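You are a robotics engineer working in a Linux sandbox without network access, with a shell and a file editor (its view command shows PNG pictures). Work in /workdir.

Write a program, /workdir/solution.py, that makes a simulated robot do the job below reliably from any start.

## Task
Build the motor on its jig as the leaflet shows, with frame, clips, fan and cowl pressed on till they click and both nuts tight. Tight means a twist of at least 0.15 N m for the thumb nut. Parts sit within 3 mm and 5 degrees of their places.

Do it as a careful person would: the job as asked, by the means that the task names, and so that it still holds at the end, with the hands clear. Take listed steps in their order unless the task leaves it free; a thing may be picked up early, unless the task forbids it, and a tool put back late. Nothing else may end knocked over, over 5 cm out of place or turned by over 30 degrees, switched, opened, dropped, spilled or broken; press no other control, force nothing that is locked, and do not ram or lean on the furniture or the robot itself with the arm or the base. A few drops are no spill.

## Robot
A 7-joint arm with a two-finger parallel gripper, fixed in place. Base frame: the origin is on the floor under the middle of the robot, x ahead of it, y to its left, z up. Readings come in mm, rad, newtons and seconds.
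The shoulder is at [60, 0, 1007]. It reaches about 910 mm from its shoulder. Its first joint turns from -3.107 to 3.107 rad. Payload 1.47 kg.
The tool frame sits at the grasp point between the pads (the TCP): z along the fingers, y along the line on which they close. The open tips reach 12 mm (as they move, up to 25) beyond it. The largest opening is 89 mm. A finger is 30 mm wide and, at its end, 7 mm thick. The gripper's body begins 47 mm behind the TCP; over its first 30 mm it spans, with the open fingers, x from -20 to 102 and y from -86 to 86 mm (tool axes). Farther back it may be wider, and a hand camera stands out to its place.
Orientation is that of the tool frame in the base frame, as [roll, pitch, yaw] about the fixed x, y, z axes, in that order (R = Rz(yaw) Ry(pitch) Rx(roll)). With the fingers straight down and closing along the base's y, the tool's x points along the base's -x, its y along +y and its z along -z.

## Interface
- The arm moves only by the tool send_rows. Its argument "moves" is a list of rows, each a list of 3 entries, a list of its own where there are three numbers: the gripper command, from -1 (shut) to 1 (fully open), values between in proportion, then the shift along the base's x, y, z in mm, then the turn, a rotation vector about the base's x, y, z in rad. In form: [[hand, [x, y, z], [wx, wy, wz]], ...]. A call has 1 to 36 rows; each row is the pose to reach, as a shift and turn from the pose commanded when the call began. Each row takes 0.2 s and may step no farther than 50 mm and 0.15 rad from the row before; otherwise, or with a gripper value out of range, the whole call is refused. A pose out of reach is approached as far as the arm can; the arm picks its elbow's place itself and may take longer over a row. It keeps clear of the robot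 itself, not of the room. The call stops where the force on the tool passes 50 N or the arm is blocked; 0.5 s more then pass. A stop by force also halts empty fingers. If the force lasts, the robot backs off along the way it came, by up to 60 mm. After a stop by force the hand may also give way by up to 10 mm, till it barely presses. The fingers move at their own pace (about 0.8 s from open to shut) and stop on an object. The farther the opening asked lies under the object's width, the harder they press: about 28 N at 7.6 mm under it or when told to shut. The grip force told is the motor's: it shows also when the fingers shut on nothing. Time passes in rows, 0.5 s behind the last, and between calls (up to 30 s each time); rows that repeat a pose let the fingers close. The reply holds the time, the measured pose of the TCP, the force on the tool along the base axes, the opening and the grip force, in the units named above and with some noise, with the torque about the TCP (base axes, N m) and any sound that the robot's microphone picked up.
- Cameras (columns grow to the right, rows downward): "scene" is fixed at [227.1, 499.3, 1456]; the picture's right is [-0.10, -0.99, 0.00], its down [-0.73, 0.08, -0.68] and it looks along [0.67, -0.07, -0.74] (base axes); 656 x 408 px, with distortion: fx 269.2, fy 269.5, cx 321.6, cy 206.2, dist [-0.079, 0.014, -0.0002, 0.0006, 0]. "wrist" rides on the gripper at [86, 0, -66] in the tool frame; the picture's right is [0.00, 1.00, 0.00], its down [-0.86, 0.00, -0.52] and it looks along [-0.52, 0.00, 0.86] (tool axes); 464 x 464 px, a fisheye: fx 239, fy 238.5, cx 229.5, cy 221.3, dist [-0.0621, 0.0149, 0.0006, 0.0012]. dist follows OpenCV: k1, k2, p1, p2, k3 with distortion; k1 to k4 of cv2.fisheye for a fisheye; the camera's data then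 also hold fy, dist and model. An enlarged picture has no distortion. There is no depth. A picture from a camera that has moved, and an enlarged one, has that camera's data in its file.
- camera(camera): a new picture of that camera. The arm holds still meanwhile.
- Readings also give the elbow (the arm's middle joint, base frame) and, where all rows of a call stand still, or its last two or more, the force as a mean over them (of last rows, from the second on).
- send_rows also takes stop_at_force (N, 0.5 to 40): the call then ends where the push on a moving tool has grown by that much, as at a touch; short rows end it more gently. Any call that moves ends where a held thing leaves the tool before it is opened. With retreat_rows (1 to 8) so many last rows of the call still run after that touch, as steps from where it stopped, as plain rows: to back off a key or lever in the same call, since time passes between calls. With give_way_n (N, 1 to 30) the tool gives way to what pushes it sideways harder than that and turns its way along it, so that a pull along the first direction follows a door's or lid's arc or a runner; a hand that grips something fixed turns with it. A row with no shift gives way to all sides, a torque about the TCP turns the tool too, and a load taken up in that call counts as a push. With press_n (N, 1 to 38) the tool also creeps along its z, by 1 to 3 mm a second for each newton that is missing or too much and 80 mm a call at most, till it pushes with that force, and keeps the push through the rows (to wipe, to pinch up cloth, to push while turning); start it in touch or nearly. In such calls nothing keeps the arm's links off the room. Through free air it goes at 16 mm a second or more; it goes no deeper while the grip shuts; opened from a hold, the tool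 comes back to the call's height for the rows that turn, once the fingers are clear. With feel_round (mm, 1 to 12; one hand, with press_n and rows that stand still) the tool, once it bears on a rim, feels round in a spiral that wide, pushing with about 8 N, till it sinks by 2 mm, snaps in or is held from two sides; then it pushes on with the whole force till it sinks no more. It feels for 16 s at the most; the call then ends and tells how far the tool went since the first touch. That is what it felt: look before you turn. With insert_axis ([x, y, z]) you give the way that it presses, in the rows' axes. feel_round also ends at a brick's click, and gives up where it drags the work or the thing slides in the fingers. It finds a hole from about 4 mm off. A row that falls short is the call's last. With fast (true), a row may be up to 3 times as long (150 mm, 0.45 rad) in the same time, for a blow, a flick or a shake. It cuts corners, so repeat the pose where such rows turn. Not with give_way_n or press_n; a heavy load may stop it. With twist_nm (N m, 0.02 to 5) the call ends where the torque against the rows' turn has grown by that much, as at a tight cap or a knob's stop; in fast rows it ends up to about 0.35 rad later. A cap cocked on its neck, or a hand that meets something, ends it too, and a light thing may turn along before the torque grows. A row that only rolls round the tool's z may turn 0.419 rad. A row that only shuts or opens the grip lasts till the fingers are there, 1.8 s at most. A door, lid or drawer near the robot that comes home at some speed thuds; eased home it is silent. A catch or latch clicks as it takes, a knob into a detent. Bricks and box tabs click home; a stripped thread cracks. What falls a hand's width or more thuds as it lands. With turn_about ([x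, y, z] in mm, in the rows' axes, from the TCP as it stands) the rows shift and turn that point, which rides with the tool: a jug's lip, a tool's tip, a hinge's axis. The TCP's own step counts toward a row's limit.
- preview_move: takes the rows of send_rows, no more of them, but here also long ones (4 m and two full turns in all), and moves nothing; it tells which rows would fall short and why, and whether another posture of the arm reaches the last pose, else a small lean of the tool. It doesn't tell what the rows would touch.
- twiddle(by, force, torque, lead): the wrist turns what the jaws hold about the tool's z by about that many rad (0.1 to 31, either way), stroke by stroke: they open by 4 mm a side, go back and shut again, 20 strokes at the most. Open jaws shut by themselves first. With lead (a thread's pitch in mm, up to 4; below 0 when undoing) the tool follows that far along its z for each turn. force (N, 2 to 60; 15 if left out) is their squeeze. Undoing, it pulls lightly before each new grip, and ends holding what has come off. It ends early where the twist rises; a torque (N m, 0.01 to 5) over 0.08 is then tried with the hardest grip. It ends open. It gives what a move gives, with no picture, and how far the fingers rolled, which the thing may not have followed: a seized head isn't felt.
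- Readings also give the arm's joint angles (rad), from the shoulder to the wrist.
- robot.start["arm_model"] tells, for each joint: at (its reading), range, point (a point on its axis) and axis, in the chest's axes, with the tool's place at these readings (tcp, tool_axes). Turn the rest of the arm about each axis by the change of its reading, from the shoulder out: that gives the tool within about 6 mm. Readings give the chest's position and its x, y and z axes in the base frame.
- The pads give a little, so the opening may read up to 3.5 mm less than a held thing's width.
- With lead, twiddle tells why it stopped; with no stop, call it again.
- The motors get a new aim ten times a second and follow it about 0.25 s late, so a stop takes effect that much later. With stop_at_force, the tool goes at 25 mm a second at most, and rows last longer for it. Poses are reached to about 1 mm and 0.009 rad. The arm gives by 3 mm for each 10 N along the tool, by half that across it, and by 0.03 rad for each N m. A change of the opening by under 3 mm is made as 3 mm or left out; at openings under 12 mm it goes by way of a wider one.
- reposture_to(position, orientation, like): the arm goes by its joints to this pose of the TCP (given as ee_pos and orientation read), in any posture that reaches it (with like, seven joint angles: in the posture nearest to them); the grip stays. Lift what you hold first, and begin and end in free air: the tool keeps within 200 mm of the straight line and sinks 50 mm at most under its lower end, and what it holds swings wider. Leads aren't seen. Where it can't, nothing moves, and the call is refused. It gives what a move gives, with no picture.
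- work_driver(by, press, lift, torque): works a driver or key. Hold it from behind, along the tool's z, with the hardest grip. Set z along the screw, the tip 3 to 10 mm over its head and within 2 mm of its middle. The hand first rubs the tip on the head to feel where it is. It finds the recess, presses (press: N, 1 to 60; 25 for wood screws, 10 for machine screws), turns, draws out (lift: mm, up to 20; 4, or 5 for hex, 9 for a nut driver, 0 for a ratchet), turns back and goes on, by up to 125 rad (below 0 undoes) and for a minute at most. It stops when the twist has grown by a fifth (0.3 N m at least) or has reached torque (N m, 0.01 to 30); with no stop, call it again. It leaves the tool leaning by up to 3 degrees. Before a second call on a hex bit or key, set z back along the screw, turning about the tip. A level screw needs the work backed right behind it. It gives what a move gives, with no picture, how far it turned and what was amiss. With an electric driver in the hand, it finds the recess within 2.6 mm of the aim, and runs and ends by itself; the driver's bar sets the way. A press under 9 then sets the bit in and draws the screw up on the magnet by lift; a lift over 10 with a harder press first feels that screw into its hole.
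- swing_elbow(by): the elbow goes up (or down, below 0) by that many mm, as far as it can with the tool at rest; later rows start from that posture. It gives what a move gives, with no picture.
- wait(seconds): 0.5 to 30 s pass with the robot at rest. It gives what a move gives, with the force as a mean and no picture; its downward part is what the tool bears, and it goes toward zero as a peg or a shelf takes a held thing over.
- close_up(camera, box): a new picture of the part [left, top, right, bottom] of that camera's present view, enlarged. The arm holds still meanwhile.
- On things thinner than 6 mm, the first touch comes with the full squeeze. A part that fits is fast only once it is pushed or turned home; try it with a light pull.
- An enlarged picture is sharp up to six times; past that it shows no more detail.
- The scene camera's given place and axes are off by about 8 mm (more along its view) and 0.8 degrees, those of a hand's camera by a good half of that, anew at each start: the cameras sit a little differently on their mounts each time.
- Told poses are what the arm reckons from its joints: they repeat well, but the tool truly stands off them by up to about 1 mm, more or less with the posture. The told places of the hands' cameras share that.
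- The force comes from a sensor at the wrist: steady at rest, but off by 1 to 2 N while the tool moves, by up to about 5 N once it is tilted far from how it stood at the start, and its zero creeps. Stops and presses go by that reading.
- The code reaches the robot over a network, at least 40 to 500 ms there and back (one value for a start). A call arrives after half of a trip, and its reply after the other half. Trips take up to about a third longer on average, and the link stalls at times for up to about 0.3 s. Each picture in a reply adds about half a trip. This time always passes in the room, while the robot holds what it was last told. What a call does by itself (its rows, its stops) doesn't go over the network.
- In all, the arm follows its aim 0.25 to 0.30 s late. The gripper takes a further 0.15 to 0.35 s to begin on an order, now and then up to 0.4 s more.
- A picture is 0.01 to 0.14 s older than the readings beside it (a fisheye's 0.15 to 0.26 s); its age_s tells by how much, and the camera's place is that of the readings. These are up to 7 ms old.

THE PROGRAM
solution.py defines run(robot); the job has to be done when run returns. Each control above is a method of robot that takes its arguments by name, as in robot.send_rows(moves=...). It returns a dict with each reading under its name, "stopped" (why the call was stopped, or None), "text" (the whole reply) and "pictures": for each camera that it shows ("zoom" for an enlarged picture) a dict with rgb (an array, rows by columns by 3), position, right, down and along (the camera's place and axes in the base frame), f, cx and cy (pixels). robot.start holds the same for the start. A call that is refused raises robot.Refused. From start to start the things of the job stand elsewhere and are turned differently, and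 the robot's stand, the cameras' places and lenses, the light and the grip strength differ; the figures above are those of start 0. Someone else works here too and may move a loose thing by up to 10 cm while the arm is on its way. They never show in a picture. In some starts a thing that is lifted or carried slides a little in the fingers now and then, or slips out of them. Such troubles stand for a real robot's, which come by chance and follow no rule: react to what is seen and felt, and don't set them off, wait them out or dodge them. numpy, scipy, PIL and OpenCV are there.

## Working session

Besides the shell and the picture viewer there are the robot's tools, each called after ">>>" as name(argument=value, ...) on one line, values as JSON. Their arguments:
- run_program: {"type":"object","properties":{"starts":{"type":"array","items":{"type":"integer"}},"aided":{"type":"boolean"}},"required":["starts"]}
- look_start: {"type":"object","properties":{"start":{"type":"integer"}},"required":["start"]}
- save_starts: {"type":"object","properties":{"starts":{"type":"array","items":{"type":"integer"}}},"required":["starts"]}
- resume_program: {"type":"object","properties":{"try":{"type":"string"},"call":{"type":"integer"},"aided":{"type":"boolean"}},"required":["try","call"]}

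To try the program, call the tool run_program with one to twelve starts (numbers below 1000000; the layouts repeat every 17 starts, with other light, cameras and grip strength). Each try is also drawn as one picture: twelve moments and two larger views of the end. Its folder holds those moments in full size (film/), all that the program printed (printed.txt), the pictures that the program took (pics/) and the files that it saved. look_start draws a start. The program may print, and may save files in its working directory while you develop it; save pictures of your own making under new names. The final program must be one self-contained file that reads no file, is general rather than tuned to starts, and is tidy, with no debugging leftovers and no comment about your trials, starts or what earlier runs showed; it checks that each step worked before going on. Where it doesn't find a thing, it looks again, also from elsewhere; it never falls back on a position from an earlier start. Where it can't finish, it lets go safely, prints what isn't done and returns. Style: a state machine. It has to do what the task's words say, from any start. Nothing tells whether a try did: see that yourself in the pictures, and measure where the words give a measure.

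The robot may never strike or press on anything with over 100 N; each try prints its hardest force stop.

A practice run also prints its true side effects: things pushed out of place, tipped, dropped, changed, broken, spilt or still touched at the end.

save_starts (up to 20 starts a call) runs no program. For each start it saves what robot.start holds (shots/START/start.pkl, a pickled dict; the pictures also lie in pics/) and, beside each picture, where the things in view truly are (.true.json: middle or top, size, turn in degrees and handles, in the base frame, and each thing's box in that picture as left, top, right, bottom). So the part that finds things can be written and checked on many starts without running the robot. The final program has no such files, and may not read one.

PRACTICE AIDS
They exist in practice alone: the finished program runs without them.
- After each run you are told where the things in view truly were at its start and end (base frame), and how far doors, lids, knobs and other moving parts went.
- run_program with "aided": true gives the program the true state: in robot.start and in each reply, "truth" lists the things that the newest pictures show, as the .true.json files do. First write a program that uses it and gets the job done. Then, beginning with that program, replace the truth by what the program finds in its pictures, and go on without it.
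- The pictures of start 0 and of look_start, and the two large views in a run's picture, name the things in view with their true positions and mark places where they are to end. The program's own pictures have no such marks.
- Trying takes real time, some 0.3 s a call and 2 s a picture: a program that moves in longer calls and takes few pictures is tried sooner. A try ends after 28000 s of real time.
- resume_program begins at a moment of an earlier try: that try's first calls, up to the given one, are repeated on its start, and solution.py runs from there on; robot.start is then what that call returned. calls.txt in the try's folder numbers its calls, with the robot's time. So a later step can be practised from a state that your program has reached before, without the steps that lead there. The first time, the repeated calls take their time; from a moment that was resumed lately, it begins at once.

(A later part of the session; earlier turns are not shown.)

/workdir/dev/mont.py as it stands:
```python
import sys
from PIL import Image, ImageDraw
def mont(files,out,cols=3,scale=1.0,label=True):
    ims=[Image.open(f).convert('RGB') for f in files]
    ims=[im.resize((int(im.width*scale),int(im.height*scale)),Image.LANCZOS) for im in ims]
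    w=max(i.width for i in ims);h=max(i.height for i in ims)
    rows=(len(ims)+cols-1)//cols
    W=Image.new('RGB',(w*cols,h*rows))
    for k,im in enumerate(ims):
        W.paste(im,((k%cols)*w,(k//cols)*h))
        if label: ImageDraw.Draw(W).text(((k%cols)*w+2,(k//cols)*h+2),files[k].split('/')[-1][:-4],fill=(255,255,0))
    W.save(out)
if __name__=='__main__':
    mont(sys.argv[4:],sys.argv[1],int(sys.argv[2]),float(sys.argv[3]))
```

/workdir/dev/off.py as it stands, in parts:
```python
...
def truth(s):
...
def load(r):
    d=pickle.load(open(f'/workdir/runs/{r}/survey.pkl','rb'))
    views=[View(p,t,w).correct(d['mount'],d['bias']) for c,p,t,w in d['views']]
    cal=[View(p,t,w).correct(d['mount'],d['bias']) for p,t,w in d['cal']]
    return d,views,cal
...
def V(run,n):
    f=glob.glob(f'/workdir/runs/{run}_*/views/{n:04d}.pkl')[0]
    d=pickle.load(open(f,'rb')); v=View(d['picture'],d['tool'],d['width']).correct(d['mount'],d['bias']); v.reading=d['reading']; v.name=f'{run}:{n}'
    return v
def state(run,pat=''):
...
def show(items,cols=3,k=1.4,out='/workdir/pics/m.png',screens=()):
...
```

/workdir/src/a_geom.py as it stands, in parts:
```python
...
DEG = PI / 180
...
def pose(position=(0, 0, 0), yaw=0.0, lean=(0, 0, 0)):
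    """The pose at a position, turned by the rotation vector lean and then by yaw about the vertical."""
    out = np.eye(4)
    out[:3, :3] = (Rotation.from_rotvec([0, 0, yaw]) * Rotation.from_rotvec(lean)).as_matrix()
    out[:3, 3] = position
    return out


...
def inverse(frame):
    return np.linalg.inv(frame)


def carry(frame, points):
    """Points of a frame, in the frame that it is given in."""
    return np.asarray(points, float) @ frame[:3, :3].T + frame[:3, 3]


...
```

```bash
cd /workdir; cat dev/t_dev.py dev/off.py dev/sm.py dev/ov.sh dev/lg.sh dev/go.sh dev/build.sh dev/ed.py; ls runs | tail -20; ls runs/021_start4 | head -30; df -h . | tail -1
```

```text
# ===== dev harness =====
import pickle, time, json, os, traceback, io
np.set_printoptions(precision=2,suppress=True,linewidth=170)
_SH={k:v for k,v in list(globals().items()) if isinstance(v,Shape)}
class _P(pickle.Pickler):
    def persistent_id(s,o):
        if isinstance(o,Shape): return [k for k,v in _SH.items() if v is o][0]
        if isinstance(o,_Proxy): return 'ROBOT'
    def reducer_override(s,o):
        if type(o).__name__ in ('Thing','Hand','Palette','Job','View') and not isinstance(o,type):
            return (dict,([('__cls',type(o).__name__),('d',o.__dict__)],))
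        return NotImplemented
def _dump(o,f):
    with open(f,'wb') as h: _P(h).dump(o)
def _load(f,robot):
    class U(pickle.Unpickler):
        def persistent_load(s,k): return robot if k=='ROBOT' else _SH[k]
    memo={}
    def fix(o):
        if isinstance(o,dict) and '__cls' in o:
            if id(o) not in memo:
                c=globals()[o['__cls']]; n=c.__new__(c); memo[id(o)]=n
                n.__dict__.update({k:fix(v) for k,v in o['d'].items()})
            return memo[id(o)]
        if isinstance(o,list): return [fix(x) for x in o]
        if isinstance(o,tuple): return tuple(fix(x) for x in o)
        return o
    root=U(open(f,'rb')).load()
    return fix(root)
_LOG=None
def log(*a):
    print(*a,file=_LOG,flush=True)
class _Proxy:
    def __init__(s,r): s.r=r; s.n=0; s.start=r.start; s.Refused=r.Refused; s.job=None
    def __getattr__(s,name):
        f=getattr(s.r,name)
        def g(**kw):
            s.n+=1
            rep=f(**kw)
            if 'ee_pos' in rep and name not in('camera','close_up'):
                k={a:b for a,b in kw.items() if a not in('moves','like','orientation','position')}
                p=np.array(rep['ee_pos'])
                if s.job and s.job.jig and s.job.palette: p=carry(inverse(s.job.jig.pose),p)
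                known=('time_s','ee_pos','orientation','wrist_force','moment','opening','grasp_force','joint angles','elbow','chest','joints allow','mean force')
                extra=[l for l in rep['text'].splitlines() if not l.startswith(known)]
                extra=[l[:17] if l.startswith('stopped in row') and 'as much as was asked' in l else l for l in extra]
                k={a[:4]:b for a,b in k.items()}
                log(f"   #{s.n} {name if name!='send_rows' else len(kw['moves'])} {k or ''} t{rep['time_s']:.0f} p{p.round(1)} F{np.array(rep['wrist_force'])} w{rep['opening']}",*extra)
            return rep
        return g
_fit=fit; _R=None; _quiet=[False]; _cnt=[0]; _scores=[]
def fit(views,thing,slack,screens=(),pivot=None,reach=1.2):
    r=_fit(views,thing,slack,screens,pivot,reach)
    _scores.append(round(r.score,2))
    if not _quiet[0]:
      job=_R.job
      for v in views:
        _cnt[0]+=1
        im=cv2.resize(v.picture['rgb'][...,::-1],None,fx=1.5,fy=1.5,interpolation=cv2.INTER_CUBIC)
        im=(np.clip(im/np.percentile(im,99.5),0,1)**0.75*255).astype(np.uint8).copy()
        e=v.edges_of(r,screens)
        for p in (v.project(carry(r.pose,e[:,:3])) if len(e) else []): cv2.circle(im,(int((p[0]+.5)*1.5),int((p[1]+.5)*1.5)),1,(0,0,255),-1)
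        nm=f"ov/{_R.n:04d}_{_cnt[0]%10}_{r.shape.name.replace(' ','')[:8]}.jpg"; cv2.imwrite(nm,im)
      L=inverse(job.jig.pose)@r.pose
      log(f"   fit {nm[3:-4]} s{r.score:.2f} n{len(e)} J{L[:3,3]} yaw{yaw_of(L)/DEG:.1f} up{L[:2,2]/DEG}")
    return r
_seen=Hand.seen
def _seen2(self,picture):
    v=_seen(self,picture)
    if self.robot.job.palette: pickle.dump(dict(picture=picture,tool=v.tool,width=v.width,reading=v.reading,mount=self.mount,bias=self.bias),open(f'views/{self.robot.n:04d}.pkl','wb'))
    return v
Hand.seen=_seen2
def run(robot):
    global _LOG,_R
    _LOG=open('log.txt','w')
    for d in('ov','views','st'): os.makedirs(d,exist_ok=True)
    cfg=json.load(open('/workdir/dev/cfg.json'))
    _R=R=_Proxy(robot)
    if robot.start['time_s']>1:
        job,name,R.n=_load(cfg['state'],R); state=getattr(job,cfg.get('goto') or name)
        print('replay off by',job.hand.position-robot.start['ee_pos']); job.hand.read(robot.start); job.hand.aim=job.hand.pose.copy()
        if os.path.exists('/workdir/dev/hook.py'): exec(open('/workdir/dev/hook.py').read())
    else:
        job=Job(R); state=job.find_jig
    R.job=job; t0=time.time(); last=None
    while state:
        name=state.__name__
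        if name in('choose','bring','insert','release','check','fasten','survey','push'): _dump((job,name,R.n),f'st/{R.n:04d}_{len(job.built)}_{name}.pkl')
        if len(job.built)>=cfg.get('until',99) and name=='choose': break
        log(f"== {len(job.built)} {job.step.shape.name if len(job.built)<len(STEPS) else ''} {name} call {R.n} real {time.time()-t0:.0f}")
        _quiet[0]=name in('find_jig','calibrate','survey','search')
        sb=job.setbacks
        held=None if job.held is None else job.held.copy()
        try: state=job.advance(state) if hasattr(job,'advance') else state()
        except Exception as e:
            log(traceback.format_exc()[-900:]); print('EXC',name,repr(e)); break
        if job.setbacks>sb:
            log('!! SETBACK',name,job.trouble); print(f'setback step {len(job.built)} {name} call {R.n}: {job.trouble}')
        if name=='calibrate': log('cal',_scores[-8:])
        if name=='touch_jig': log('jig',job.jig.pose[:3,3],yaw_of(job.jig.pose)/DEG,'mount',job.hand.mount[:3,3],turn_of(job.hand.mount)/DEG)
        if name in('survey','search'): log(' | '.join(f"{t.shape.name[:7]} {t.score:.2f} {t.middle[:2].round()}" for t in job.loose))
        if name=='choose' and job.grasp is not None:
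            log('   joints',np.array(job.hand.reply['joint angles']))
            T=job.part.pose@job.grasp; log(f"   grasp at {T[:3,3]} wrist {wrist_turn(T)/DEG:.0f} tilt {180-tilt_of(T)/DEG:.0f} room {clearance(T,job.step.span+14,job.obstacles(job.part)):.0f}")
        if name=='bring' and held is not None and job.held is not None:
            c=(*job.step.grip,job.step.tips+3); log('   slip',carry(job.held,c)-carry(held,c),turn_of(job.held@inverse(held))/DEG)
    print('built',len(job.built),'real',round(time.time()-t0))
import sys,pickle,json,glob,time
sys.path.insert(0,'/workdir/dev')
from main import *
np.set_printoptions(precision=2,suppress=True,linewidth=170)
NAMES={'drive end shield':DRIVE_SHIELD,'fan end shield':FAN_SHIELD,'small ball bearing':BEARING,'curved magnet':MAGNET,'small armature':ARMATURE,'brush plate':BRUSH_PLATE,
 'small carbon brush':BRUSH,'spacer sleeve':SLEEVE,'thumb nut':NUT,'brush clip':CLIP,'motor frame':FRAME}
def shape_of(n):
    if n in NAMES: return NAMES[n]
    if 'cowl' in n: return COWL
    if 'fan' in n: return FAN
def truth(s):
    out=[]
    for f in glob.glob(f'/workdir/shots/{s%17}/pics/*.true.json'):
        for t in json.load(open(f))['things']:
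            sh=shape_of(t['name'])
            if sh is None: continue
            P=pose((*t['centre'][:2],t['foot_top_z'][0]),t['yaw']*DEG)
            if sh is MAGNET: P=P@shift(y=-17.6)
            if not any(o.shape is sh and gap(o.pose,P)<3 for o in out): out.append(Thing(sh,P))
    return out
def load(r):
    d=pickle.load(open(f'/workdir/runs/{r}/survey.pkl','rb'))
    views=[View(p,t,w).correct(d['mount'],d['bias']) for c,p,t,w in d['views']]
    cal=[View(p,t,w).correct(d['mount'],d['bias']) for p,t,w in d['cal']]
    return d,views,cal
RUNS=['008_start2','009_start0','009_start7','009_start11','009_start12']
def draw(view,things,k=2):
    im=cv2.resize(view.picture['rgb'][...,::-1],None,fx=k,fy=k,interpolation=cv2.INTER_CUBIC)
    im=np.clip(im*(200/np.percentile(im,99)),0,255).astype(np.uint8).copy()
    for t in things:
        e=view.edges_of(t)
        if len(e)==0: continue
        for p in view.project(carry(t.pose,e[:,:3])):
            cv2.circle(im,(int((p[0]+.5)*k),int((p[1]+.5)*k)),0 if k<2 else 1,(0,0,255),-1)
    return im
def V(run,n):
    f=glob.glob(f'/workdir/runs/{run}_*/views/{n:04d}.pkl')[0]
    d=pickle.load(open(f,'rb')); v=View(d['picture'],d['tool'],d['width']).correct(d['mount'],d['bias']); v.reading=d['reading']; v.name=f'{run}:{n}'
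    return v
def state(run,pat=''):
    import main
    f=sorted(glob.glob(f'/workdir/runs/{run}_*/st/*{pat}*'))[-1]
    class U(pickle.Unpickler):
        def persistent_load(s,k): return None if k=='ROBOT' else getattr(main,k)
    memo={}
    def fix(o):
        if isinstance(o,dict) and '__cls' in o:
            if id(o) not in memo:
                c=getattr(main,o['__cls']); n=c.__new__(c); memo[id(o)]=n
                n.__dict__.update({k:fix(v) for k,v in o['d'].items()})
            return memo[id(o)]
        if isinstance(o,list): return [fix(x) for x in o]
        if isinstance(o,tuple): return tuple(fix(x) for x in o)
        return o
    return fix(U(open(f,'rb')).load())[0]
def show(items,cols=3,k=1.4,out='/workdir/pics/m.png',screens=()):
    ims=[]
    for it in items:
        v,things=it if isinstance(it,tuple) else (it,[])
        im=cv2.resize(v.picture['rgb'][...,::-1],None,fx=k,fy=k,interpolation=cv2.INTER_CUBIC)
        im=(np.clip(im/np.percentile(im,99.5),0,1)**0.7*255).astype(np.uint8).copy()
        for t in things:
            if isinstance(t,Thing):
                e=v.edges_of(t,screens); pts=carry(t.pose,e[:,:3]) if len(e) else []
            else: pts=t
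            for p in (v.project(pts) if len(pts) else []): cv2.circle(im,(int((p[0]+.5)*k),int((p[1]+.5)*k)),1,(0,0,255),-1)
        cv2.putText(im,v.name,(3,14),0,0.5,(0,255,255),1); ims.append(im)
    while len(ims)%cols: ims.append(0*ims[0])
    cv2.imwrite(out,np.vstack([np.hstack(ims[i:i+cols]) for i in range(0,len(ims),cols)]))
import sys,re,glob
# compact per-step summary of logs
for d in sorted(sum([glob.glob(f'/workdir/runs/{a}*') for a in sys.argv[1:]],[])):
    print('---',d.split('/')[-1]); cur=None; line=''; st=''
    for l in open(d+'/log.txt'):
        m=re.match(r'== (\d+) (.*) (\w+) call (\d+)',l)
        if m:
            st=m[3]
            if st=='choose':
                if line: print(line)
                line=f"{m[1]:>2} {m[2][:7]:7} #{m[4]}"
            elif st in('press','search','survey') and line: line+=' '+st.upper()
            continue
        if not line: continue
        m=re.match(r'   grasp .*wrist (\S+) tilt (\S+) room (\S+)',l)
        if m: line+=f" t{m[2]} r{m[3]}"
        m=re.match(r'   fit \S+ s(\S+) n(\d+) J\[(.*)\] yaw(\S+) up\[(.*)\]',l)
        if m:
            p=[float(x) for x in m[3].split()]; u=[float(x) for x in m[5].split()]
            if st=='approach': line+=f" a{m[1][1:]}"
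            if st=='bring': line+=f" b{m[1][1:]}"
            if st=='check': line+=f" | c{m[1][1:]} ({p[0]:.1f},{p[1]:.1f},{p[2]:.1f}) u{max(map(abs,u)):.0f}"
            if st=='fasten': line+=f" z{p[2]:.1f}"
        m=re.match(r'   slip \[(.*)\] \[(.*)\]',l)
        if m:
            s=[float(x) for x in m[1].split()]; r=[float(x) for x in m[2].split()]
            if max(map(abs,s))>0.9 or max(map(abs,r))>1.5: line+=f" SLID({s[0]:.1f},{s[1]:.1f},{s[2]:.1f};{r[0]:.0f},{r[1]:.0f},{r[2]:.0f})"
        if 'feel' in l:
            m=re.search(r'touch: (\[.*?\])',l); line+=' FEEL'+(m[1].replace(' ','') if m else '')
        if 'heard' in l: line+=' '+re.search(r'heard: (\w+)',l)[1]
        if 'SETBACK' in l: line+=' !!'+l.split()[2]
    print(line)
#!/bin/bash
# ov.sh run from to [cols scale]
cd /workdir; f=$(ls runs/$1*/ov/* | awk -F/ -v a=$2 -v b=$3 '{n=substr($NF,1,4)+0; if(n>=a&&n<=b)print}')
python3 dev/mont.py pics/m.png ${4:-4} ${5:-0.55} $f
#!/bin/bash
cd /workdir; sed -n "/${2:-==}/,\$p" runs/$1*/log.txt | cut -c1-${3:-230} | grep -v -E "^   #[0-9]+ [0-9]+  t.*w[0-9.]+$|^== .* (approach|pick|release|check|bring|choose)|^  File|^    |^Traceback"
#!/bin/bash
# go.sh run pattern until [goto]
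cd /workdir; f=$(ls runs/$1*/st/*$2* | tail -1); echo "{\"until\":$3,\"state\":\"/workdir/$f\",\"goto\":\"$4\"}" > dev/cfg.json; echo $f; dev/build.sh t_dev.py
#!/bin/bash
cd /workdir
cat src/[a-z]_*.py > dev/main.py
if [ -n "$1" ]; then cat dev/main.py dev/$1 > solution.py; else cp dev/main.py solution.py; fi
python3 -m py_compile solution.py
def sub(p,*pairs):
    p='/workdir/'+p; s=open(p).read()
    for a,b in zip(pairs[::2],pairs[1::2]):
        assert s.count(a)>=1,(p,a[:70])
        s=s.replace(a,b)
    open(p,'w').write(s)
def between(p,a,b,new):
    p='/workdir/'+p; s=open(p).read()
    i=s.index(a); j=s.index(b,i) if b else len(s)
    open(p,'w').write(s[:i]+new+s[j:])
012_start0
013_start0
014_start0
015_start0
016_start0
017_start0
018_start0
019_start0
020_start0
020_start1
020_start3
020_start5
021_start2
021_start3
021_start4
021_start5
021_start6
021_start7
021_start8
021_start9
calls.txt
film
film.png
log.txt
ov
pics
printed.txt
solution.py
st
views
/dev/vda        252G  3.5G   78G   5% /
```

View /workdir/start0/pics/000_scene.png

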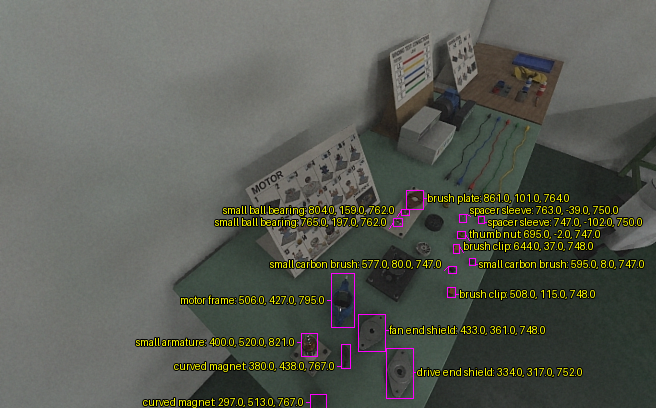

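```bash
cd /workdir; for r in 020_start* 021_start*; do :; done; for d in runs/020_start* runs/021_start*; do echo "--- $d"; grep -n -B3 -A1 "left the tool" $d/log.txt | cut -c1-260 | grep -v "^--" | head -12; done
```

```text
--- runs/020_start0
37-   #41 2  t111 p[-228.5 -140.2  -10.7] F[-0.5  0.3  0.2] w58.1
38-   #42 3  t113 p[-228.4 -139.9    9.1] F[ 0.1  0.  -1.1] w58.1
39-== 0 drive end shield bring call 42 real 91
40:   #43 23  t114 p[-228.3 -140.5  109.5] F[ 0.4  0.6 -0.4] w7.9 stopped in row 4: the held thing left the tool; the commanded pose is now the measured one
41-!! SETBACK bring the arm was held up on its way
532-   #365 2  t729 p[ 253.  -110.3   -1.6] F[0.1 1.  0.7] w22.8
533-   #366 3  t730 p[ 253.1 -109.9   18.1] F[-0.1  0.7 -0.6] w22.8
534-== 15 thumb nut bring call 366 real 404
535:   #367 21  t732 p[211.8 -92.7 182.1] F[ 0.1  0.8 -0.3] w0.0 heard: thud stopped in row 8: the held thing left the tool; the commanded pose is now the measured one
536-!! SETBACK bring the arm was held up on its way
704-   #488 5  t1257 p[ -0.2  -0.5 183.7] F[ 0.3  0.8 -0.1] w43.6
705-   #489 8 {'stop': 4} t1260 p[ -0.1  -0.1 157.3] F[0.4 0.1 0.5] w43.6 stopped in row 8:
--- runs/020_start1
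109-   #87 5  t180 p[  0.9   0.7 154.3] F[ 0.1  0.2 -0.1] w45.6
110-   #88 16 {'stop': 4} t184 p[ 0.5  0.4 95.3] F[-0.2  0.1  0.9] w45.6 stopped in row 16
111-   #89 10 {'pres': 24} t187 p[ 0.9  2.4 94. ] F[-8.7 -3.4 25.8] w44.8 heard: snap
112:   #90 6  t188 p[ -0.2   0.3 102.6] F[0.2 0.2 0.2] w46.0 stopped in row 3: the held thing left the tool; the commanded pose is now the measured one
113-== 2 frame check call 90 real 135
648-   #456 5  t1130 p[  0.7  -0.  184. ] F[-0.3  0.2  0.1] w44.5
649-   #457 8 {'stop': 4} t1133 p[  0.8   0.2 157. ] F[-0.4  0.1  1. ] w44.5 stopped in row 8:
650-   #458 10 {'pres': 24} t1136 p[  1.    0.9 156.1] F[-8.  -3.9 23.6] w42.2 heard: snap
651:   #459 3  t1137 p[  0.9   0.7 166.7] F[-0.3  0.1  0.4] w44.5 stopped in row 3: the held thing left the tool; the commanded pose is now the measured one
652-== 18 cowl check call 459 real 840
--- runs/020_start3
36-   #40 2  t100 p[-100.3 -137.7  -11.2] F[-0.1  0.1  0.1] w58.0
37-   #41 3  t102 p[-100.2 -138.4    8.7] F[-0.2 -0.1 -1.3] w58.0
38-== 0 drive end shield bring call 41 real 86
39:   #42 20  t105 p[-44.1  -0.5 138.6] F[-0.1  0.1  0.2] w0.0 stopped in row 13: the held thing left the tool; the commanded pose is now the measured one
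40-!! SETBACK bring the arm was held up on its way
--- runs/020_start5
36-   #40 2  t108 p[-228.1 -134.9  -11.4] F[-0.5 -0.2  0.4] w58.0
37-   #41 3  t110 p[-228.4 -134.6    8.7] F[-0.2 -0.4 -1.9] w58.0
38-== 0 drive end shield bring call 41 real 88
39:   #42 23  t112 p[-228.3 -134.9  115.9] F[-0.1 -0.5 -0.9] w10.8 stopped in row 4: the held thing left the tool; the commanded pose is now the measured one
40-!! SETBACK bring the arm was held up on its way
84-   #67 2  t162 p[160.5  79.3  13.2] F[-0.3 -0.2 -0.3] w25.6
85-   #68 3  t163 p[160.5  78.8  32.9] F[-0.3 -0.2 -0.8] w25.6
86-== 1 bearing bring call 68 real 115
87:   #69 20  t166 p[ 32.9  21.3 180.8] F[-0.1 -0.3 -0.3] w0.0 heard: thud stopped in row 10: the held thing left the tool; the commanded pose is now the measured one
88-!! SETBACK bring the arm was held up on its way
--- runs/021_start2
97-   #81 2  t177 p[-87.   93.9  34. ] F[-0.3 -0.9  0.8] w58.1
98-   #82 2  t179 p[-87.5  93.7  48.8] F[ 0.1  0.4 -5.1] w58.1
99-== 2 frame bring call 82 real 154
100:   #83 16  t181 p[-75.7  69.6  64.1] F[0.3 0.  0.5] w0.0 stopped in row 5: the held thing left the tool; the commanded pose is now the measured one
101-!! SETBACK bring the frame slipped out of the fingers
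--- runs/021_start3
114-   #91 5  t177 p[  0.2   0.6 153.4] F[-0.2  0.  -0.1] w45.6
115-   #92 16 {'stop': 4} t181 p[ 0.4  1.3 95. ] F[-0.4 -0.4  1. ] w45.6 stopped in row 16
116-   #93 10 {'pres': 24} t185 p[ 0.7  3.3 93.5] F[-8.4 -2.8 29.4] w44.9 heard: snap
117:   #94 6  t186 p[  0.    0.6 111. ] F[-0.1  0.1  0. ] w42.8 stopped in row 4: the held thing left the tool; the commanded pose is now the measured one
118-== 2 frame check call 94 real 167
647-   #453 5  t1117 p[  0.5   0.2 182.8] F[0.2 0.1 0.3] w44.4
648-   #454 8 {'stop': 4} t1120 p[  0.7   0.6 157.1] F[-0.4  0.1  1. ] w44.4 stopped in row 8:
649-   #455 10 {'pres': 24} t1122 p[  1.2   2.  155.9] F[-7.4 -2.7 24.9] w42.3 heard: snap
650:   #456 3  t1124 p[  1.   -0.2 163.6] F[-0.1  0.   0.1] w43.5 stopped in row 3: the held thing left the tool; the commanded pose is now the measured one
651-== 18 cowl check call 456 real 909
--- runs/021_start4
113-   #91 5  t189 p[  0.3   0.3 152.3] F[-0.1  0.  -0.4] w45.6
114-   #92 16 {'stop': 4} t193 p[ 1.   0.9 94.6] F[-0.4  0.1  0.3] w45.6 stopped in row 16
115-   #93 10 {'pres': 24} t196 p[ 1.1  2.9 91.8] F[-8.1 -2.5 27.5] w52.0 heard: snap
116:   #94 7  t198 p[ 1.6  2.8 93.3] F[ 0.1  0.2 -0.4] w45.9 stopped in row 2: the held thing left the tool; the commanded pose is now the measured one
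117-== 2 frame check call 94 real 159
--- runs/021_start5
115-   #92 5  t200 p[ -0.2   0.4 153.3] F[-0.2 -0.1 -0.5] w45.6
116-   #93 16 {'stop': 4} t204 p[-0.1  0.3 95.2] F[-0.3 -0.1  0.7] w45.6 stopped in row 16
117-   #94 10 {'pres': 24} t208 p[ 0.3  3.2 93.4] F[-6.7 -2.2 24. ] w47.2 heard: snap
118:   #95 7  t209 p[ -0.1   0.3 106.3] F[-0.5 -0.4 -0.5] w44.0 stopped in row 4: the held thing left the tool; the commanded pose is now the measured one
119-== 2 frame check call 95 real 169
133-== 3 magnet pick call 104 real 175
134-   #105 8 {'stop': 6} t224 p[-365.1 -117.9   30.1] F[ 0.  -0.1 -0.3] w26.8
135-   #106 2  t226 p[-365.1 -117.9   30.2] F[-0.1 -0.4 -0.2] w13.2
136:   #107 2  t227 p[-365.2 -118.1   45.6] F[-0.6 -0.3  1.5] w0.0 stopped in row 2: the held thing left the tool; the commanded pose is now the measured one
137-!! SETBACK pick the magnet did not come up with the fingers
416-   #286 2  t580 p[170.5 -28.   -4.7] F[-0.1 -0.5 -0.8] w14.8
417-   #287 2  t581 p[170.4 -28.2  10.6] F[-0.2 -0.6 -0.8] w14.8
--- runs/021_start6
193-== 5 armature pick call 143 real 217
194-   #144 16 {'stop': 6} t276 p[-324.1   49.8   93.5] F[ 0.  -0.1  0.2] w33.5
195-   #145 2  t278 p[-324.1   49.8   93.5] F[0.2 0.  0.2] w20.0
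196:   #146 6  t279 p[-324.5   49.4  124.4] F[-0.1 -0.5 -4. ] w10.0 stopped in row 5: the held thing left the tool; the commanded pose is now the measured one
197-!! SETBACK pick the armature did not come up with the fingers
673-   #471 5  t1181 p[ -0.9   0.7 181. ] F[-0.1 -0.1 -0.2] w44.4
674-   #472 8 {'stop': 4} t1184 p[ -0.5   0.3 156.7] F[-0.4 -0.2  0.9] w44.4 stopped in row 8:
675-   #473 10 {'pres': 24} t1187 p[ -0.9   1.5 153.9] F[-5.8 -5.5 26.8] w50.4 heard: snap
676:   #474 3  t1188 p[ -1.5   0.3 165.9] F[-0.3  0.1 -0.3] w44.4 stopped in row 3: the held thing left the tool; the commanded pose is now the measured one
677-== 18 cowl check call 474 real 947
--- runs/021_start7
362-   #259 2  t527 p[120.8 -95.3  -5.2] F[-0.1  0.1  0. ] w19.2
363-   #260 2  t528 p[120.8 -95.6   9.5] F[ 0.1  0.2 -0.1] w19.2
364-== 10 clip bring call 260 real 340
365:   #261 24  t530 p[103.5 -91.1  84.2] F[-0.1 -0.1 -0.2] w0.0 stopped in row 5: the held thing left the tool; the commanded pose is now the measured one
366-!! SETBACK bring the clip slipped out of the fingers
--- runs/021_start8
--- runs/021_start9
660-   #465 5  t1354 p[ -0.7  -0.5 182.8] F[-0.5  0.  -1.4] w43.6
661-   #466 8 {'stop': 4} t1357 p[ -0.7  -0.6 157.1] F[-0.7 -0.4 -0.3] w43.6 stopped in row 8:
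662-   #467 10 {'pres': 24} t1360 p[ -0.3   1.4 155. ] F[-8.5 -3.4 25.3] w46.8 heard: snap
663:   #468 3  t1362 p[ -0.8  -0.4 163.7] F[-0.8  0.  -1.3] w43.6 stopped in row 3: the held thing left the tool; the commanded pose is now the measured one
664-== 18 cowl check call 468 real 987
```

```bash
cd /workdir; python3 dev/sm.py 021_start4 021_start3 | cut -c1-260; grep -n "SETBACK" runs/021_start4/log.txt
```

```text
--- 021_start3
 0 drive e #36 t0 r25 a.94 b.79 b.80 b.81 | c.70 (0.0,0.4,-0.2) u0
 1 bearing #55 t6 r7 a.96 b.00 b.93 | c.00 (-0.1,0.4,7.4) u0
 2 frame   #74 t0 r-14 a.78 b.72 b.72 b.90 PRESS snap | c.73 (-0.3,0.6,10.2) u0
 3 magnet  #100 t0 r11 a.87 b.85 b.87 b.74 | c.87 (0.4,1.0,14.1) u0
 4 magnet  #122 t0 r93 a.84 b.85 b.75 | c.92 (-0.3,-0.2,13.1) u0
 5 armatur #142 t0 r52 a.78 b.81 b.80 b.82 | c.40 (1.5,1.5,-17.9) u0
 6 brush p #160 t28 r1 a.78 b.71 b.72 b.65 FEEL[-3.3,-1.7,-0.1] | c.75 (-0.4,-1.1,69.3) u1
 7 brush   #179 t0 r25 a.92 b.00 b.76 | c.72 (0.3,17.4,75.5) u3
 8 brush   #200 t0 r3 a.87 b.83 b.84 b.68 | c.75 (-0.0,-19.7,75.0) u1
 9 clip    #221 t0 r17 a.86 b.00 b.81 SLID(-0.4,-0.1,0.3;0,3,0) PRESS snap | c.83 (-0.4,19.9,75.6) u0
10 clip    #244 t0 r-9 a.93 b.35 b.94 b.73 SLID(0.7,-0.2,1.9;0,4,-0) snap | c.87 (-0.3,-20.7,74.8) u1
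11 sleeve  #266 t0 r13 a.00 b.00 b.69 FEEL[1.3,0.7,-0.3] | c.98 (43.2,0.2,75.5) u0
12 sleeve  #286 t0 r11 a.95 b.00 b.66 | c.70 (-43.1,0.3,75.8) u0
13 bearing #306 t12 r4 a.97 b.98 b.91 | c.99 (0.4,0.6,95.6) u0
14 fan end #324 t0 r21 a.83 b.78 b.78 b.74 | c.77 (0.9,0.6,95.2) u0
15 thumb n #342 t0 r11 a.95 b.98 b.76 | c.92 (43.5,-0.1,113.8) u0 z111.3 z108.6 z107.3
16 thumb n #377 t0 r14 a.00 b.99 b.82 | c.90 (-42.6,0.3,113.8) u0 z111.3 z109.0 z108.0
17 fan     #415 t0 r10 a.00 b.96 b.86 PRESS snap | c.00 (0.4,0.4,109.9) u0
18 cowl    #438 t0 r15 a.94 b.88 b.72 PRESS snap | c.77 (1.2,0.5,107.6) u0
--- 021_start4
 0 drive e #36 t0 r25 a.98 b.88 b.86 | c.90 (0.2,0.1,-0.6) u0
 1 bearing #55 t6 r7 a.99 b.00 b.94 | c.99 (0.2,0.0,7.2) u0
 2 frame   #74 t0 r4 a.86 b.76 b.76 b.93 PRESS snap | c.77 (0.5,0.6,9.4) u0
 3 magnet  #100 t0 r15 a.20 !!approach SEARCH
 3 magnet  #105 t0 r15 a.27 !!approach SEARCH
 3 magnet  #110 t0 r15 a.28 !!approach SEARCH
 3 magnet  #115 t0 r15 a.19 !!approach SEARCH
 3 magnet  #120 t0 r15 a.26 !!approach SEARCH SURVEY
 3 magnet  #141 t0 r15 a.15 !!approach SEARCH
 3 magnet  #146 t0 r15 a.26 !!approach
130:!! SETBACK approach the magnet is not where it was
142:!! SETBACK approach the magnet is not where it was
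154:!! SETBACK approach the magnet is not where it was
166:!! SETBACK approach the magnet is not where it was
178:!! SETBACK approach the magnet is not where it was
200:!! SETBACK approach the magnet is not where it was
212:!! SETBACK approach the magnet is not where it was
```

```bash
cd /workdir; sed -n 124,145p runs/021_start4/log.txt | cut -c1-400; dev/ov.sh 021_start4 100 150 4 0.55
```

```text
== 3 magnet choose call 100 real 163
   joints [ 0.74  0.36 -0.18  1.68  0.07  1.1   1.32]
   grasp at [755.71  78.97 804.44] wrist -25 tilt 0 room 15
== 3 magnet approach call 100 real 163
   #101 16  t208 p[238.5 -10.3  59.6] F[-0.3  0.1 -0.4] w27.5
   fit 0102_7_magnet s0.20 n167 J[249.91 -18.62 -33.99] yaw28.5 up[ 0.03 -0.06]
!! SETBACK approach the magnet is not where it was
== 3 magnet recover call 102 real 165
   #103 2  t209 p[238.4 -10.2  59.7] F[-0.4  0.2 -0.4] w33.7
== 3 magnet search call 103 real 165
   #104 12  t212 p[185.3 -42.2 265. ] F[-0.2  0.1 -0.5] w88.7
thumb n 0.94 [712. -20.] | fan 0.92 [677. 133.] | thumb n 0.91 [679.  15.] | sleeve 0.91 [ 718. -113.] | cowl 0.91 [744.  70.] | sleeve 0.88 [631. -24.] | fan end 0.87 [419. 393.] | bearing 0.86 [805. 158.] | brush 0.83 [597.  40.] | brush p 0.83 [861. 101.] | clip 0.81 [541.  69.] | brush 0.80 [601.   7.] | magnet 0.76 [334. 465.] | clip 0.75 [492. 106.] | armatur 0.64 [400. 520.] | magnet 0.43 [
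== 3 magnet choose call 105 real 168
   joints [ 0.2   0.6  -0.1   1.02  0.06  1.48 -0.03]
   grasp at [731.01  80.38 804.31] wrist 60 tilt 0 room 15
== 3 magnet approach call 105 real 168
   #106 18  t218 p[219.7 -26.8  59.2] F[-0.2  0.3 -0.6] w27.5
   fit 0107_8_magnet s0.27 n166 J[229.86 -15.42 -34.12] yaw118.5 up[-0.1   0.01]
!! SETBACK approach the magnet is not where it was
== 3 magnet recover call 107 real 170
   #108 2  t220 p[219.7 -26.8  59.1] F[-0.3  0.3 -0.6] w33.7
== 3 magnet search call 108 real 171
```

View /workdir/pics/m.png

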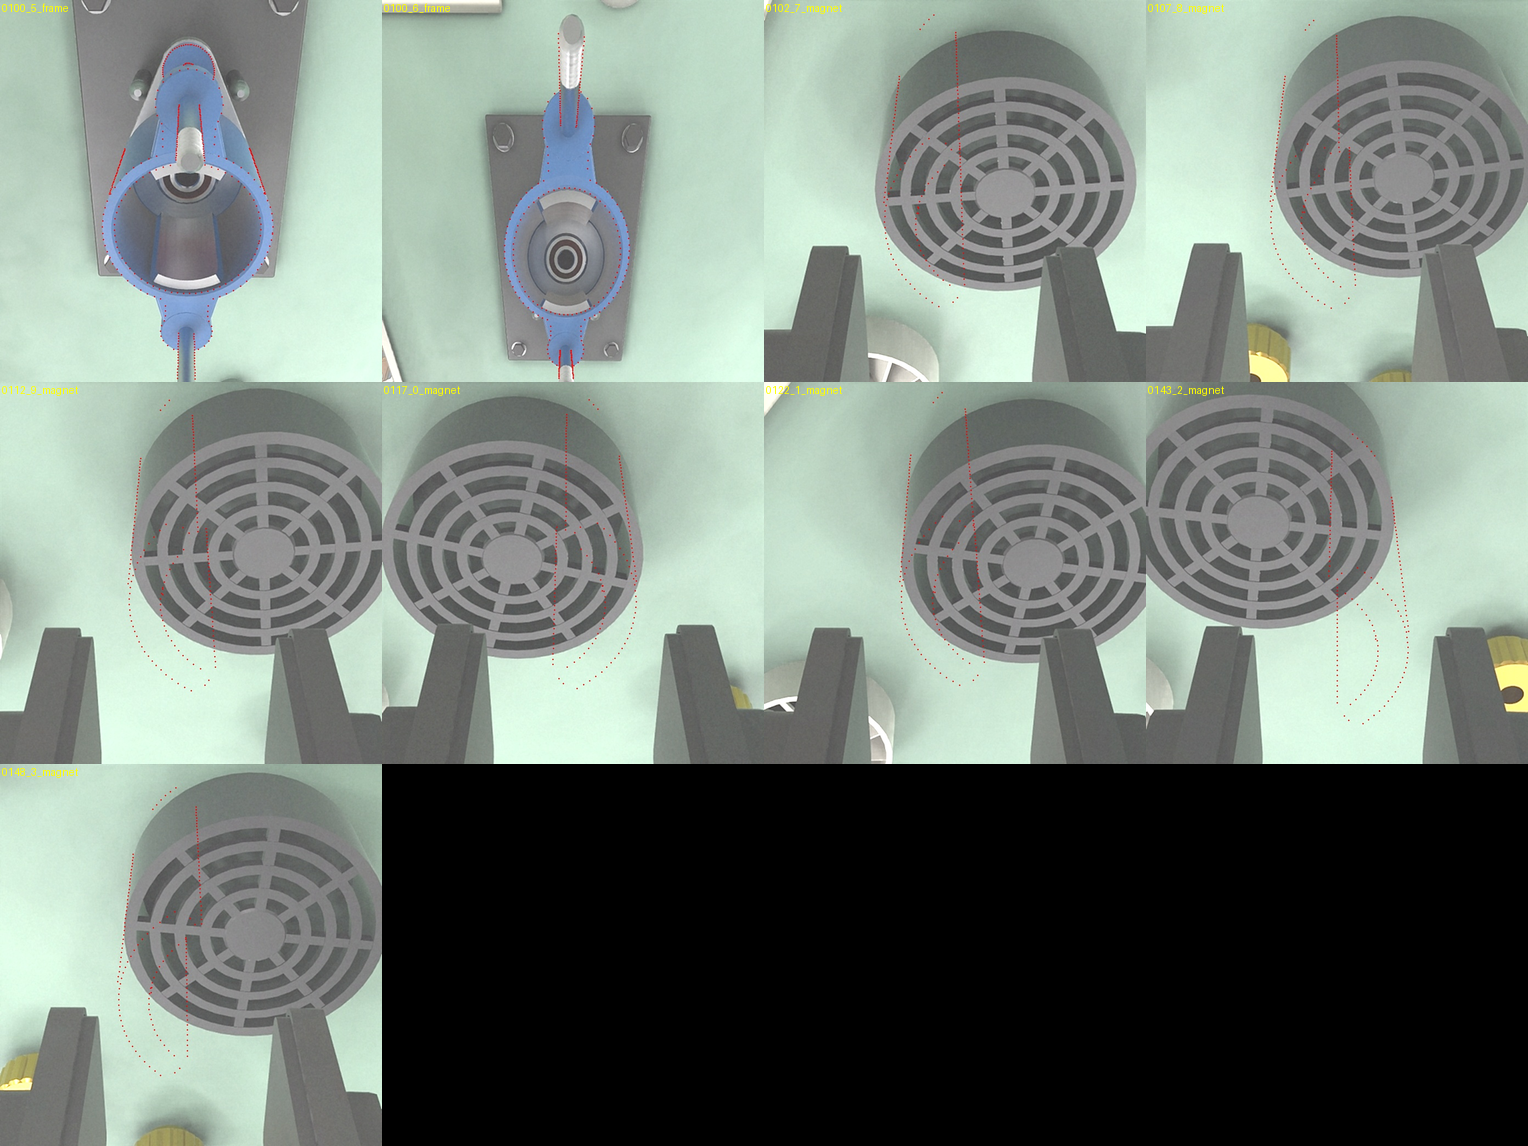

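```bash
cd /workdir; grep -n "magnet 0" runs/021_start4/log.txt | head -1 | tr '|' '\n' | head -30; sed -i 's#runs/{run}_\*/#runs/{run}*/#g' dev/off.py; cat > dev/x5.py <<'E'
from off import *
for t in truth(4): print(t.shape.name,t.middle)
import os
fs=sorted(os.listdir('/workdir/runs/021_start4/views'))[:12]; print(fs)
vs=[V('021_start4',int(f[:4])) for f in fs[:8]]
job=state('021_start4','0036')
show([(v,job.loose) for v in vs],cols=4,k=0.9)
E
cd dev; python3 x5.py
```

```text
27:thumb n 0.94 [712. -20.] 
 fan 0.92 [677. 133.] 
 bearing 0.92 [766. 196.] 
 drive e 0.92 [443. 211.] 
 thumb n 0.91 [679.  15.] 
 sleeve 0.91 [ 718. -113.] 
 cowl 0.91 [744.  70.] 
 sleeve 0.88 [631. -24.] 
 fan end 0.87 [419. 393.] 
 bearing 0.86 [805. 158.] 
 brush 0.83 [597.  40.] 
 brush p 0.83 [861. 101.] 
 clip 0.81 [541.  69.] 
 brush 0.80 [601.   7.] 
 magnet 0.76 [334. 465.] 
 clip 0.75 [492. 106.] 
 armatur 0.64 [400. 520.] 
 frame 0.54 [563. 417.] 
 magnet 0.47 [756.  79.]
drive end shield [442.  211.  749.8]
bearing [765. 197. 766.]
bearing [804. 158. 766.]
magnet [271.05 309.07 794.  ]
magnet [333.97 465.92 794.  ]
armature [400.  520.  829.3]
brush plate [861. 101. 764.]
brush [596.   40.  753.7]
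sleeve [630. -24. 760.]
brush [600.    6.  753.7]
sleeve [ 717. -113.  760.]
fan end shield [420.  392.  751.9]
frame [563.  416.  799.6]
clip [492.  105.  756.9]
thumb nut [678.  15. 755.]
clip [540.   68.  756.9]
['0022.pkl', '0024.pkl', '0026.pkl', '0028.pkl', '0030.pkl', '0032.pkl', '0034.pkl', '0036.pkl', '0038.pkl', '0043.pkl', '0044.pkl', '0052.pkl']
```

View /workdir/pics/m.png

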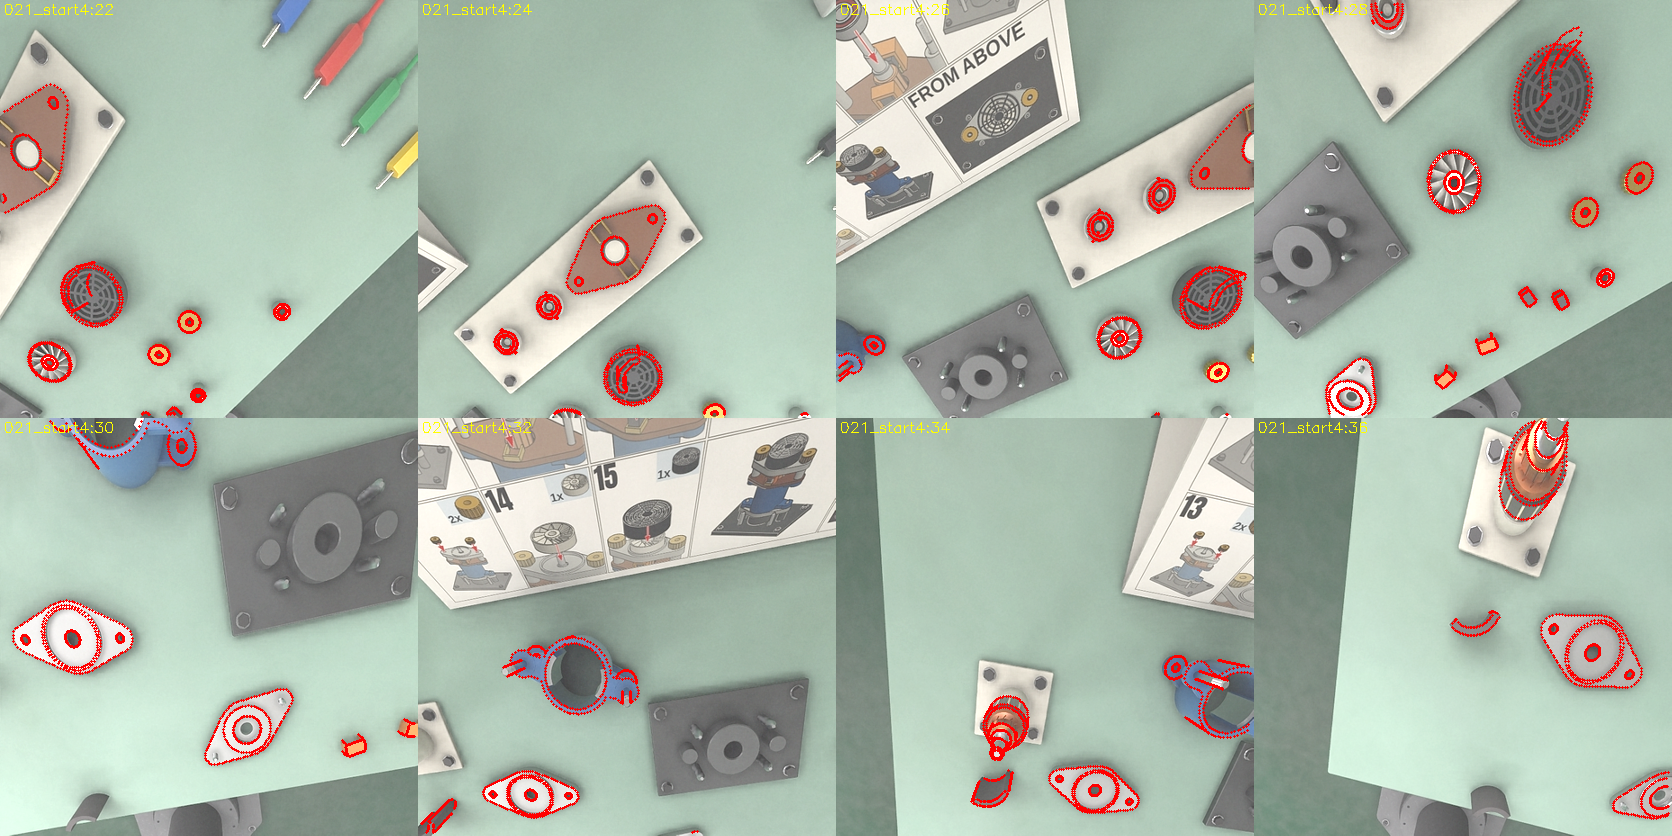

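```bash
cd /workdir; cat > dev/x6.py <<'E'
from off import *
J=inverse(pose((594.5,254.7,774),-45*DEG))
import collections
R=collections.defaultdict(list)
for s in range(17):
    for t in truth(s): R[t.shape.name].append(carry(J,t.middle))
for k,v in R.items():
    v=np.array(v); print(k,len(v),v.min(0)[:2],v.max(0)[:2])
st=pickle.load(open('/workdir/shots/0/start.pkl','rb'))
m=st['arm_model']
for k in m: print(k,np.array(m[k]).round(2).tolist())
print(carry(J,(60,0,1007)))
E
cd dev; python3 x6.py; cd ..; ls runs/021_start3/ov | awk -F_ '$3 ~ /^(brush.jpg|clip|thumb|sleeve|magnet)/' | tr '\n' ' '
```

```text
drive end shield 17 [-228.25 -154.29] [ -75.52 -124.59]
bearing 34 [161.36  79.76] [216.52  80.47]
magnet 34 [-398.71 -190.27] [-197.14  -15.62]
armature 17 [-325.13   50.06] [-325.13   50.06]
brush plate 17 [297.13  79.76] [297.13  79.76]
brush 34 [   9.33 -190.35] [247.63 -33.38]
sleeve 34 [ 127.42 -196.01] [370.67 -23.48]
fan end shield 17 [-224.01  -65.2 ] [-154.71   30.26]
frame 17 [-200.68   57.84] [-78.35 115.82]
clip 34 [  19.23 -190.35] [225.     6.22]
thumb nut 17 [ 228.54 -113.99] [265.31 -82.17]
at [-0.74, -0.26, 0.42, 2.2, 0.11, 1.18, 2.76]
range [[-3.05, 3.05], [-2.02, 2.06], [-3.05, 3.05], [-0.05, 3.16], [-3.05, 3.05], [-1.66, 3.11], [-3.05, 3.05]]
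point [[60.0, 0.0, 0.0], [60.0, 0.0, 0.0], [4.4, 51.0, 283.1], [52.9, 35.3, 295.5], [377.5, -85.4, 237.3], [377.5, -85.4, 237.3], [448.3, -113.7, 140.5]]
axis [[0.0, 0.0, 1.0], [0.68, 0.74, 0.0], [-0.19, 0.17, 0.97], [0.33, 0.94, -0.1], [0.86, -0.34, -0.38], [0.37, 0.93, 0.0], [0.0, -0.0, -1.0]]
0103_8_magnet.jpg 0111_0_magnet.jpg 0111_9_magnet.jpg 0122_2_magnet.jpg 0122_3_magnet.jpg 0124_4_magnet.jpg 0131_5_magnet.jpg 0142_7_magnet.jpg 0142_8_magnet.jpg 0181_1_brush.jpg 0188_2_brush.jpg 0200_4_brush.jpg 0200_5_brush.jpg 0202_6_brush.jpg 0210_7_brush.jpg 0210_8_brush.jpg 0221_0_brush.jpg 0221_1_brush.jpg 0223_2_clip.jpg 0228_3_clip.jpg 0244_5_clip.jpg 0244_6_clip.jpg 0246_7_clip.jpg 0253_8_clip.jpg 0253_9_clip.jpg 0266_1_clip.jpg 0266_2_clip.jpg 0268_3_sleeve.jpg 0274_4_sleeve.jpg 0286_6_sleeve.jpg 0286_7_sleeve.jpg 0288_8_sleeve.jpg 0294_9_sleeve.jpg 0306_1_sleeve.jpg 0306_2_sleeve.jpg 0344_4_thumbnut.jpg 0350_5_thumbnut.jpg 0361_7_thumbnut.jpg 0361_8_thumbnut.jpg 0366_9_thumbnut.jpg 0371_0_thumbnut.jpg 0376_1_thumbnut.jpg 0379_2_thumbnut.jpg 0386_3_thumbnut.jpg 0397_5_thumbnut.jpg 0397_6_thumbnut.jpg 0403_7_thumbnut.jpg 0409_8_thumbnut.jpg 0414_9_thumbnut.jpg Traceback (most recent call last):
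  File "/workdir/dev/x6.py", line 11, in <module>
    for k in m: print(k,np.array(m[k]).round(2).tolist())
                        ~~~~~~~~~~~~~~~~~~~~^^^
numpy._core._exceptions._UFuncOutputCastingError: Cannot cast ufunc 'multiply' output from dtype('float64') to dtype('bool') with casting rule 'same_kind'
```

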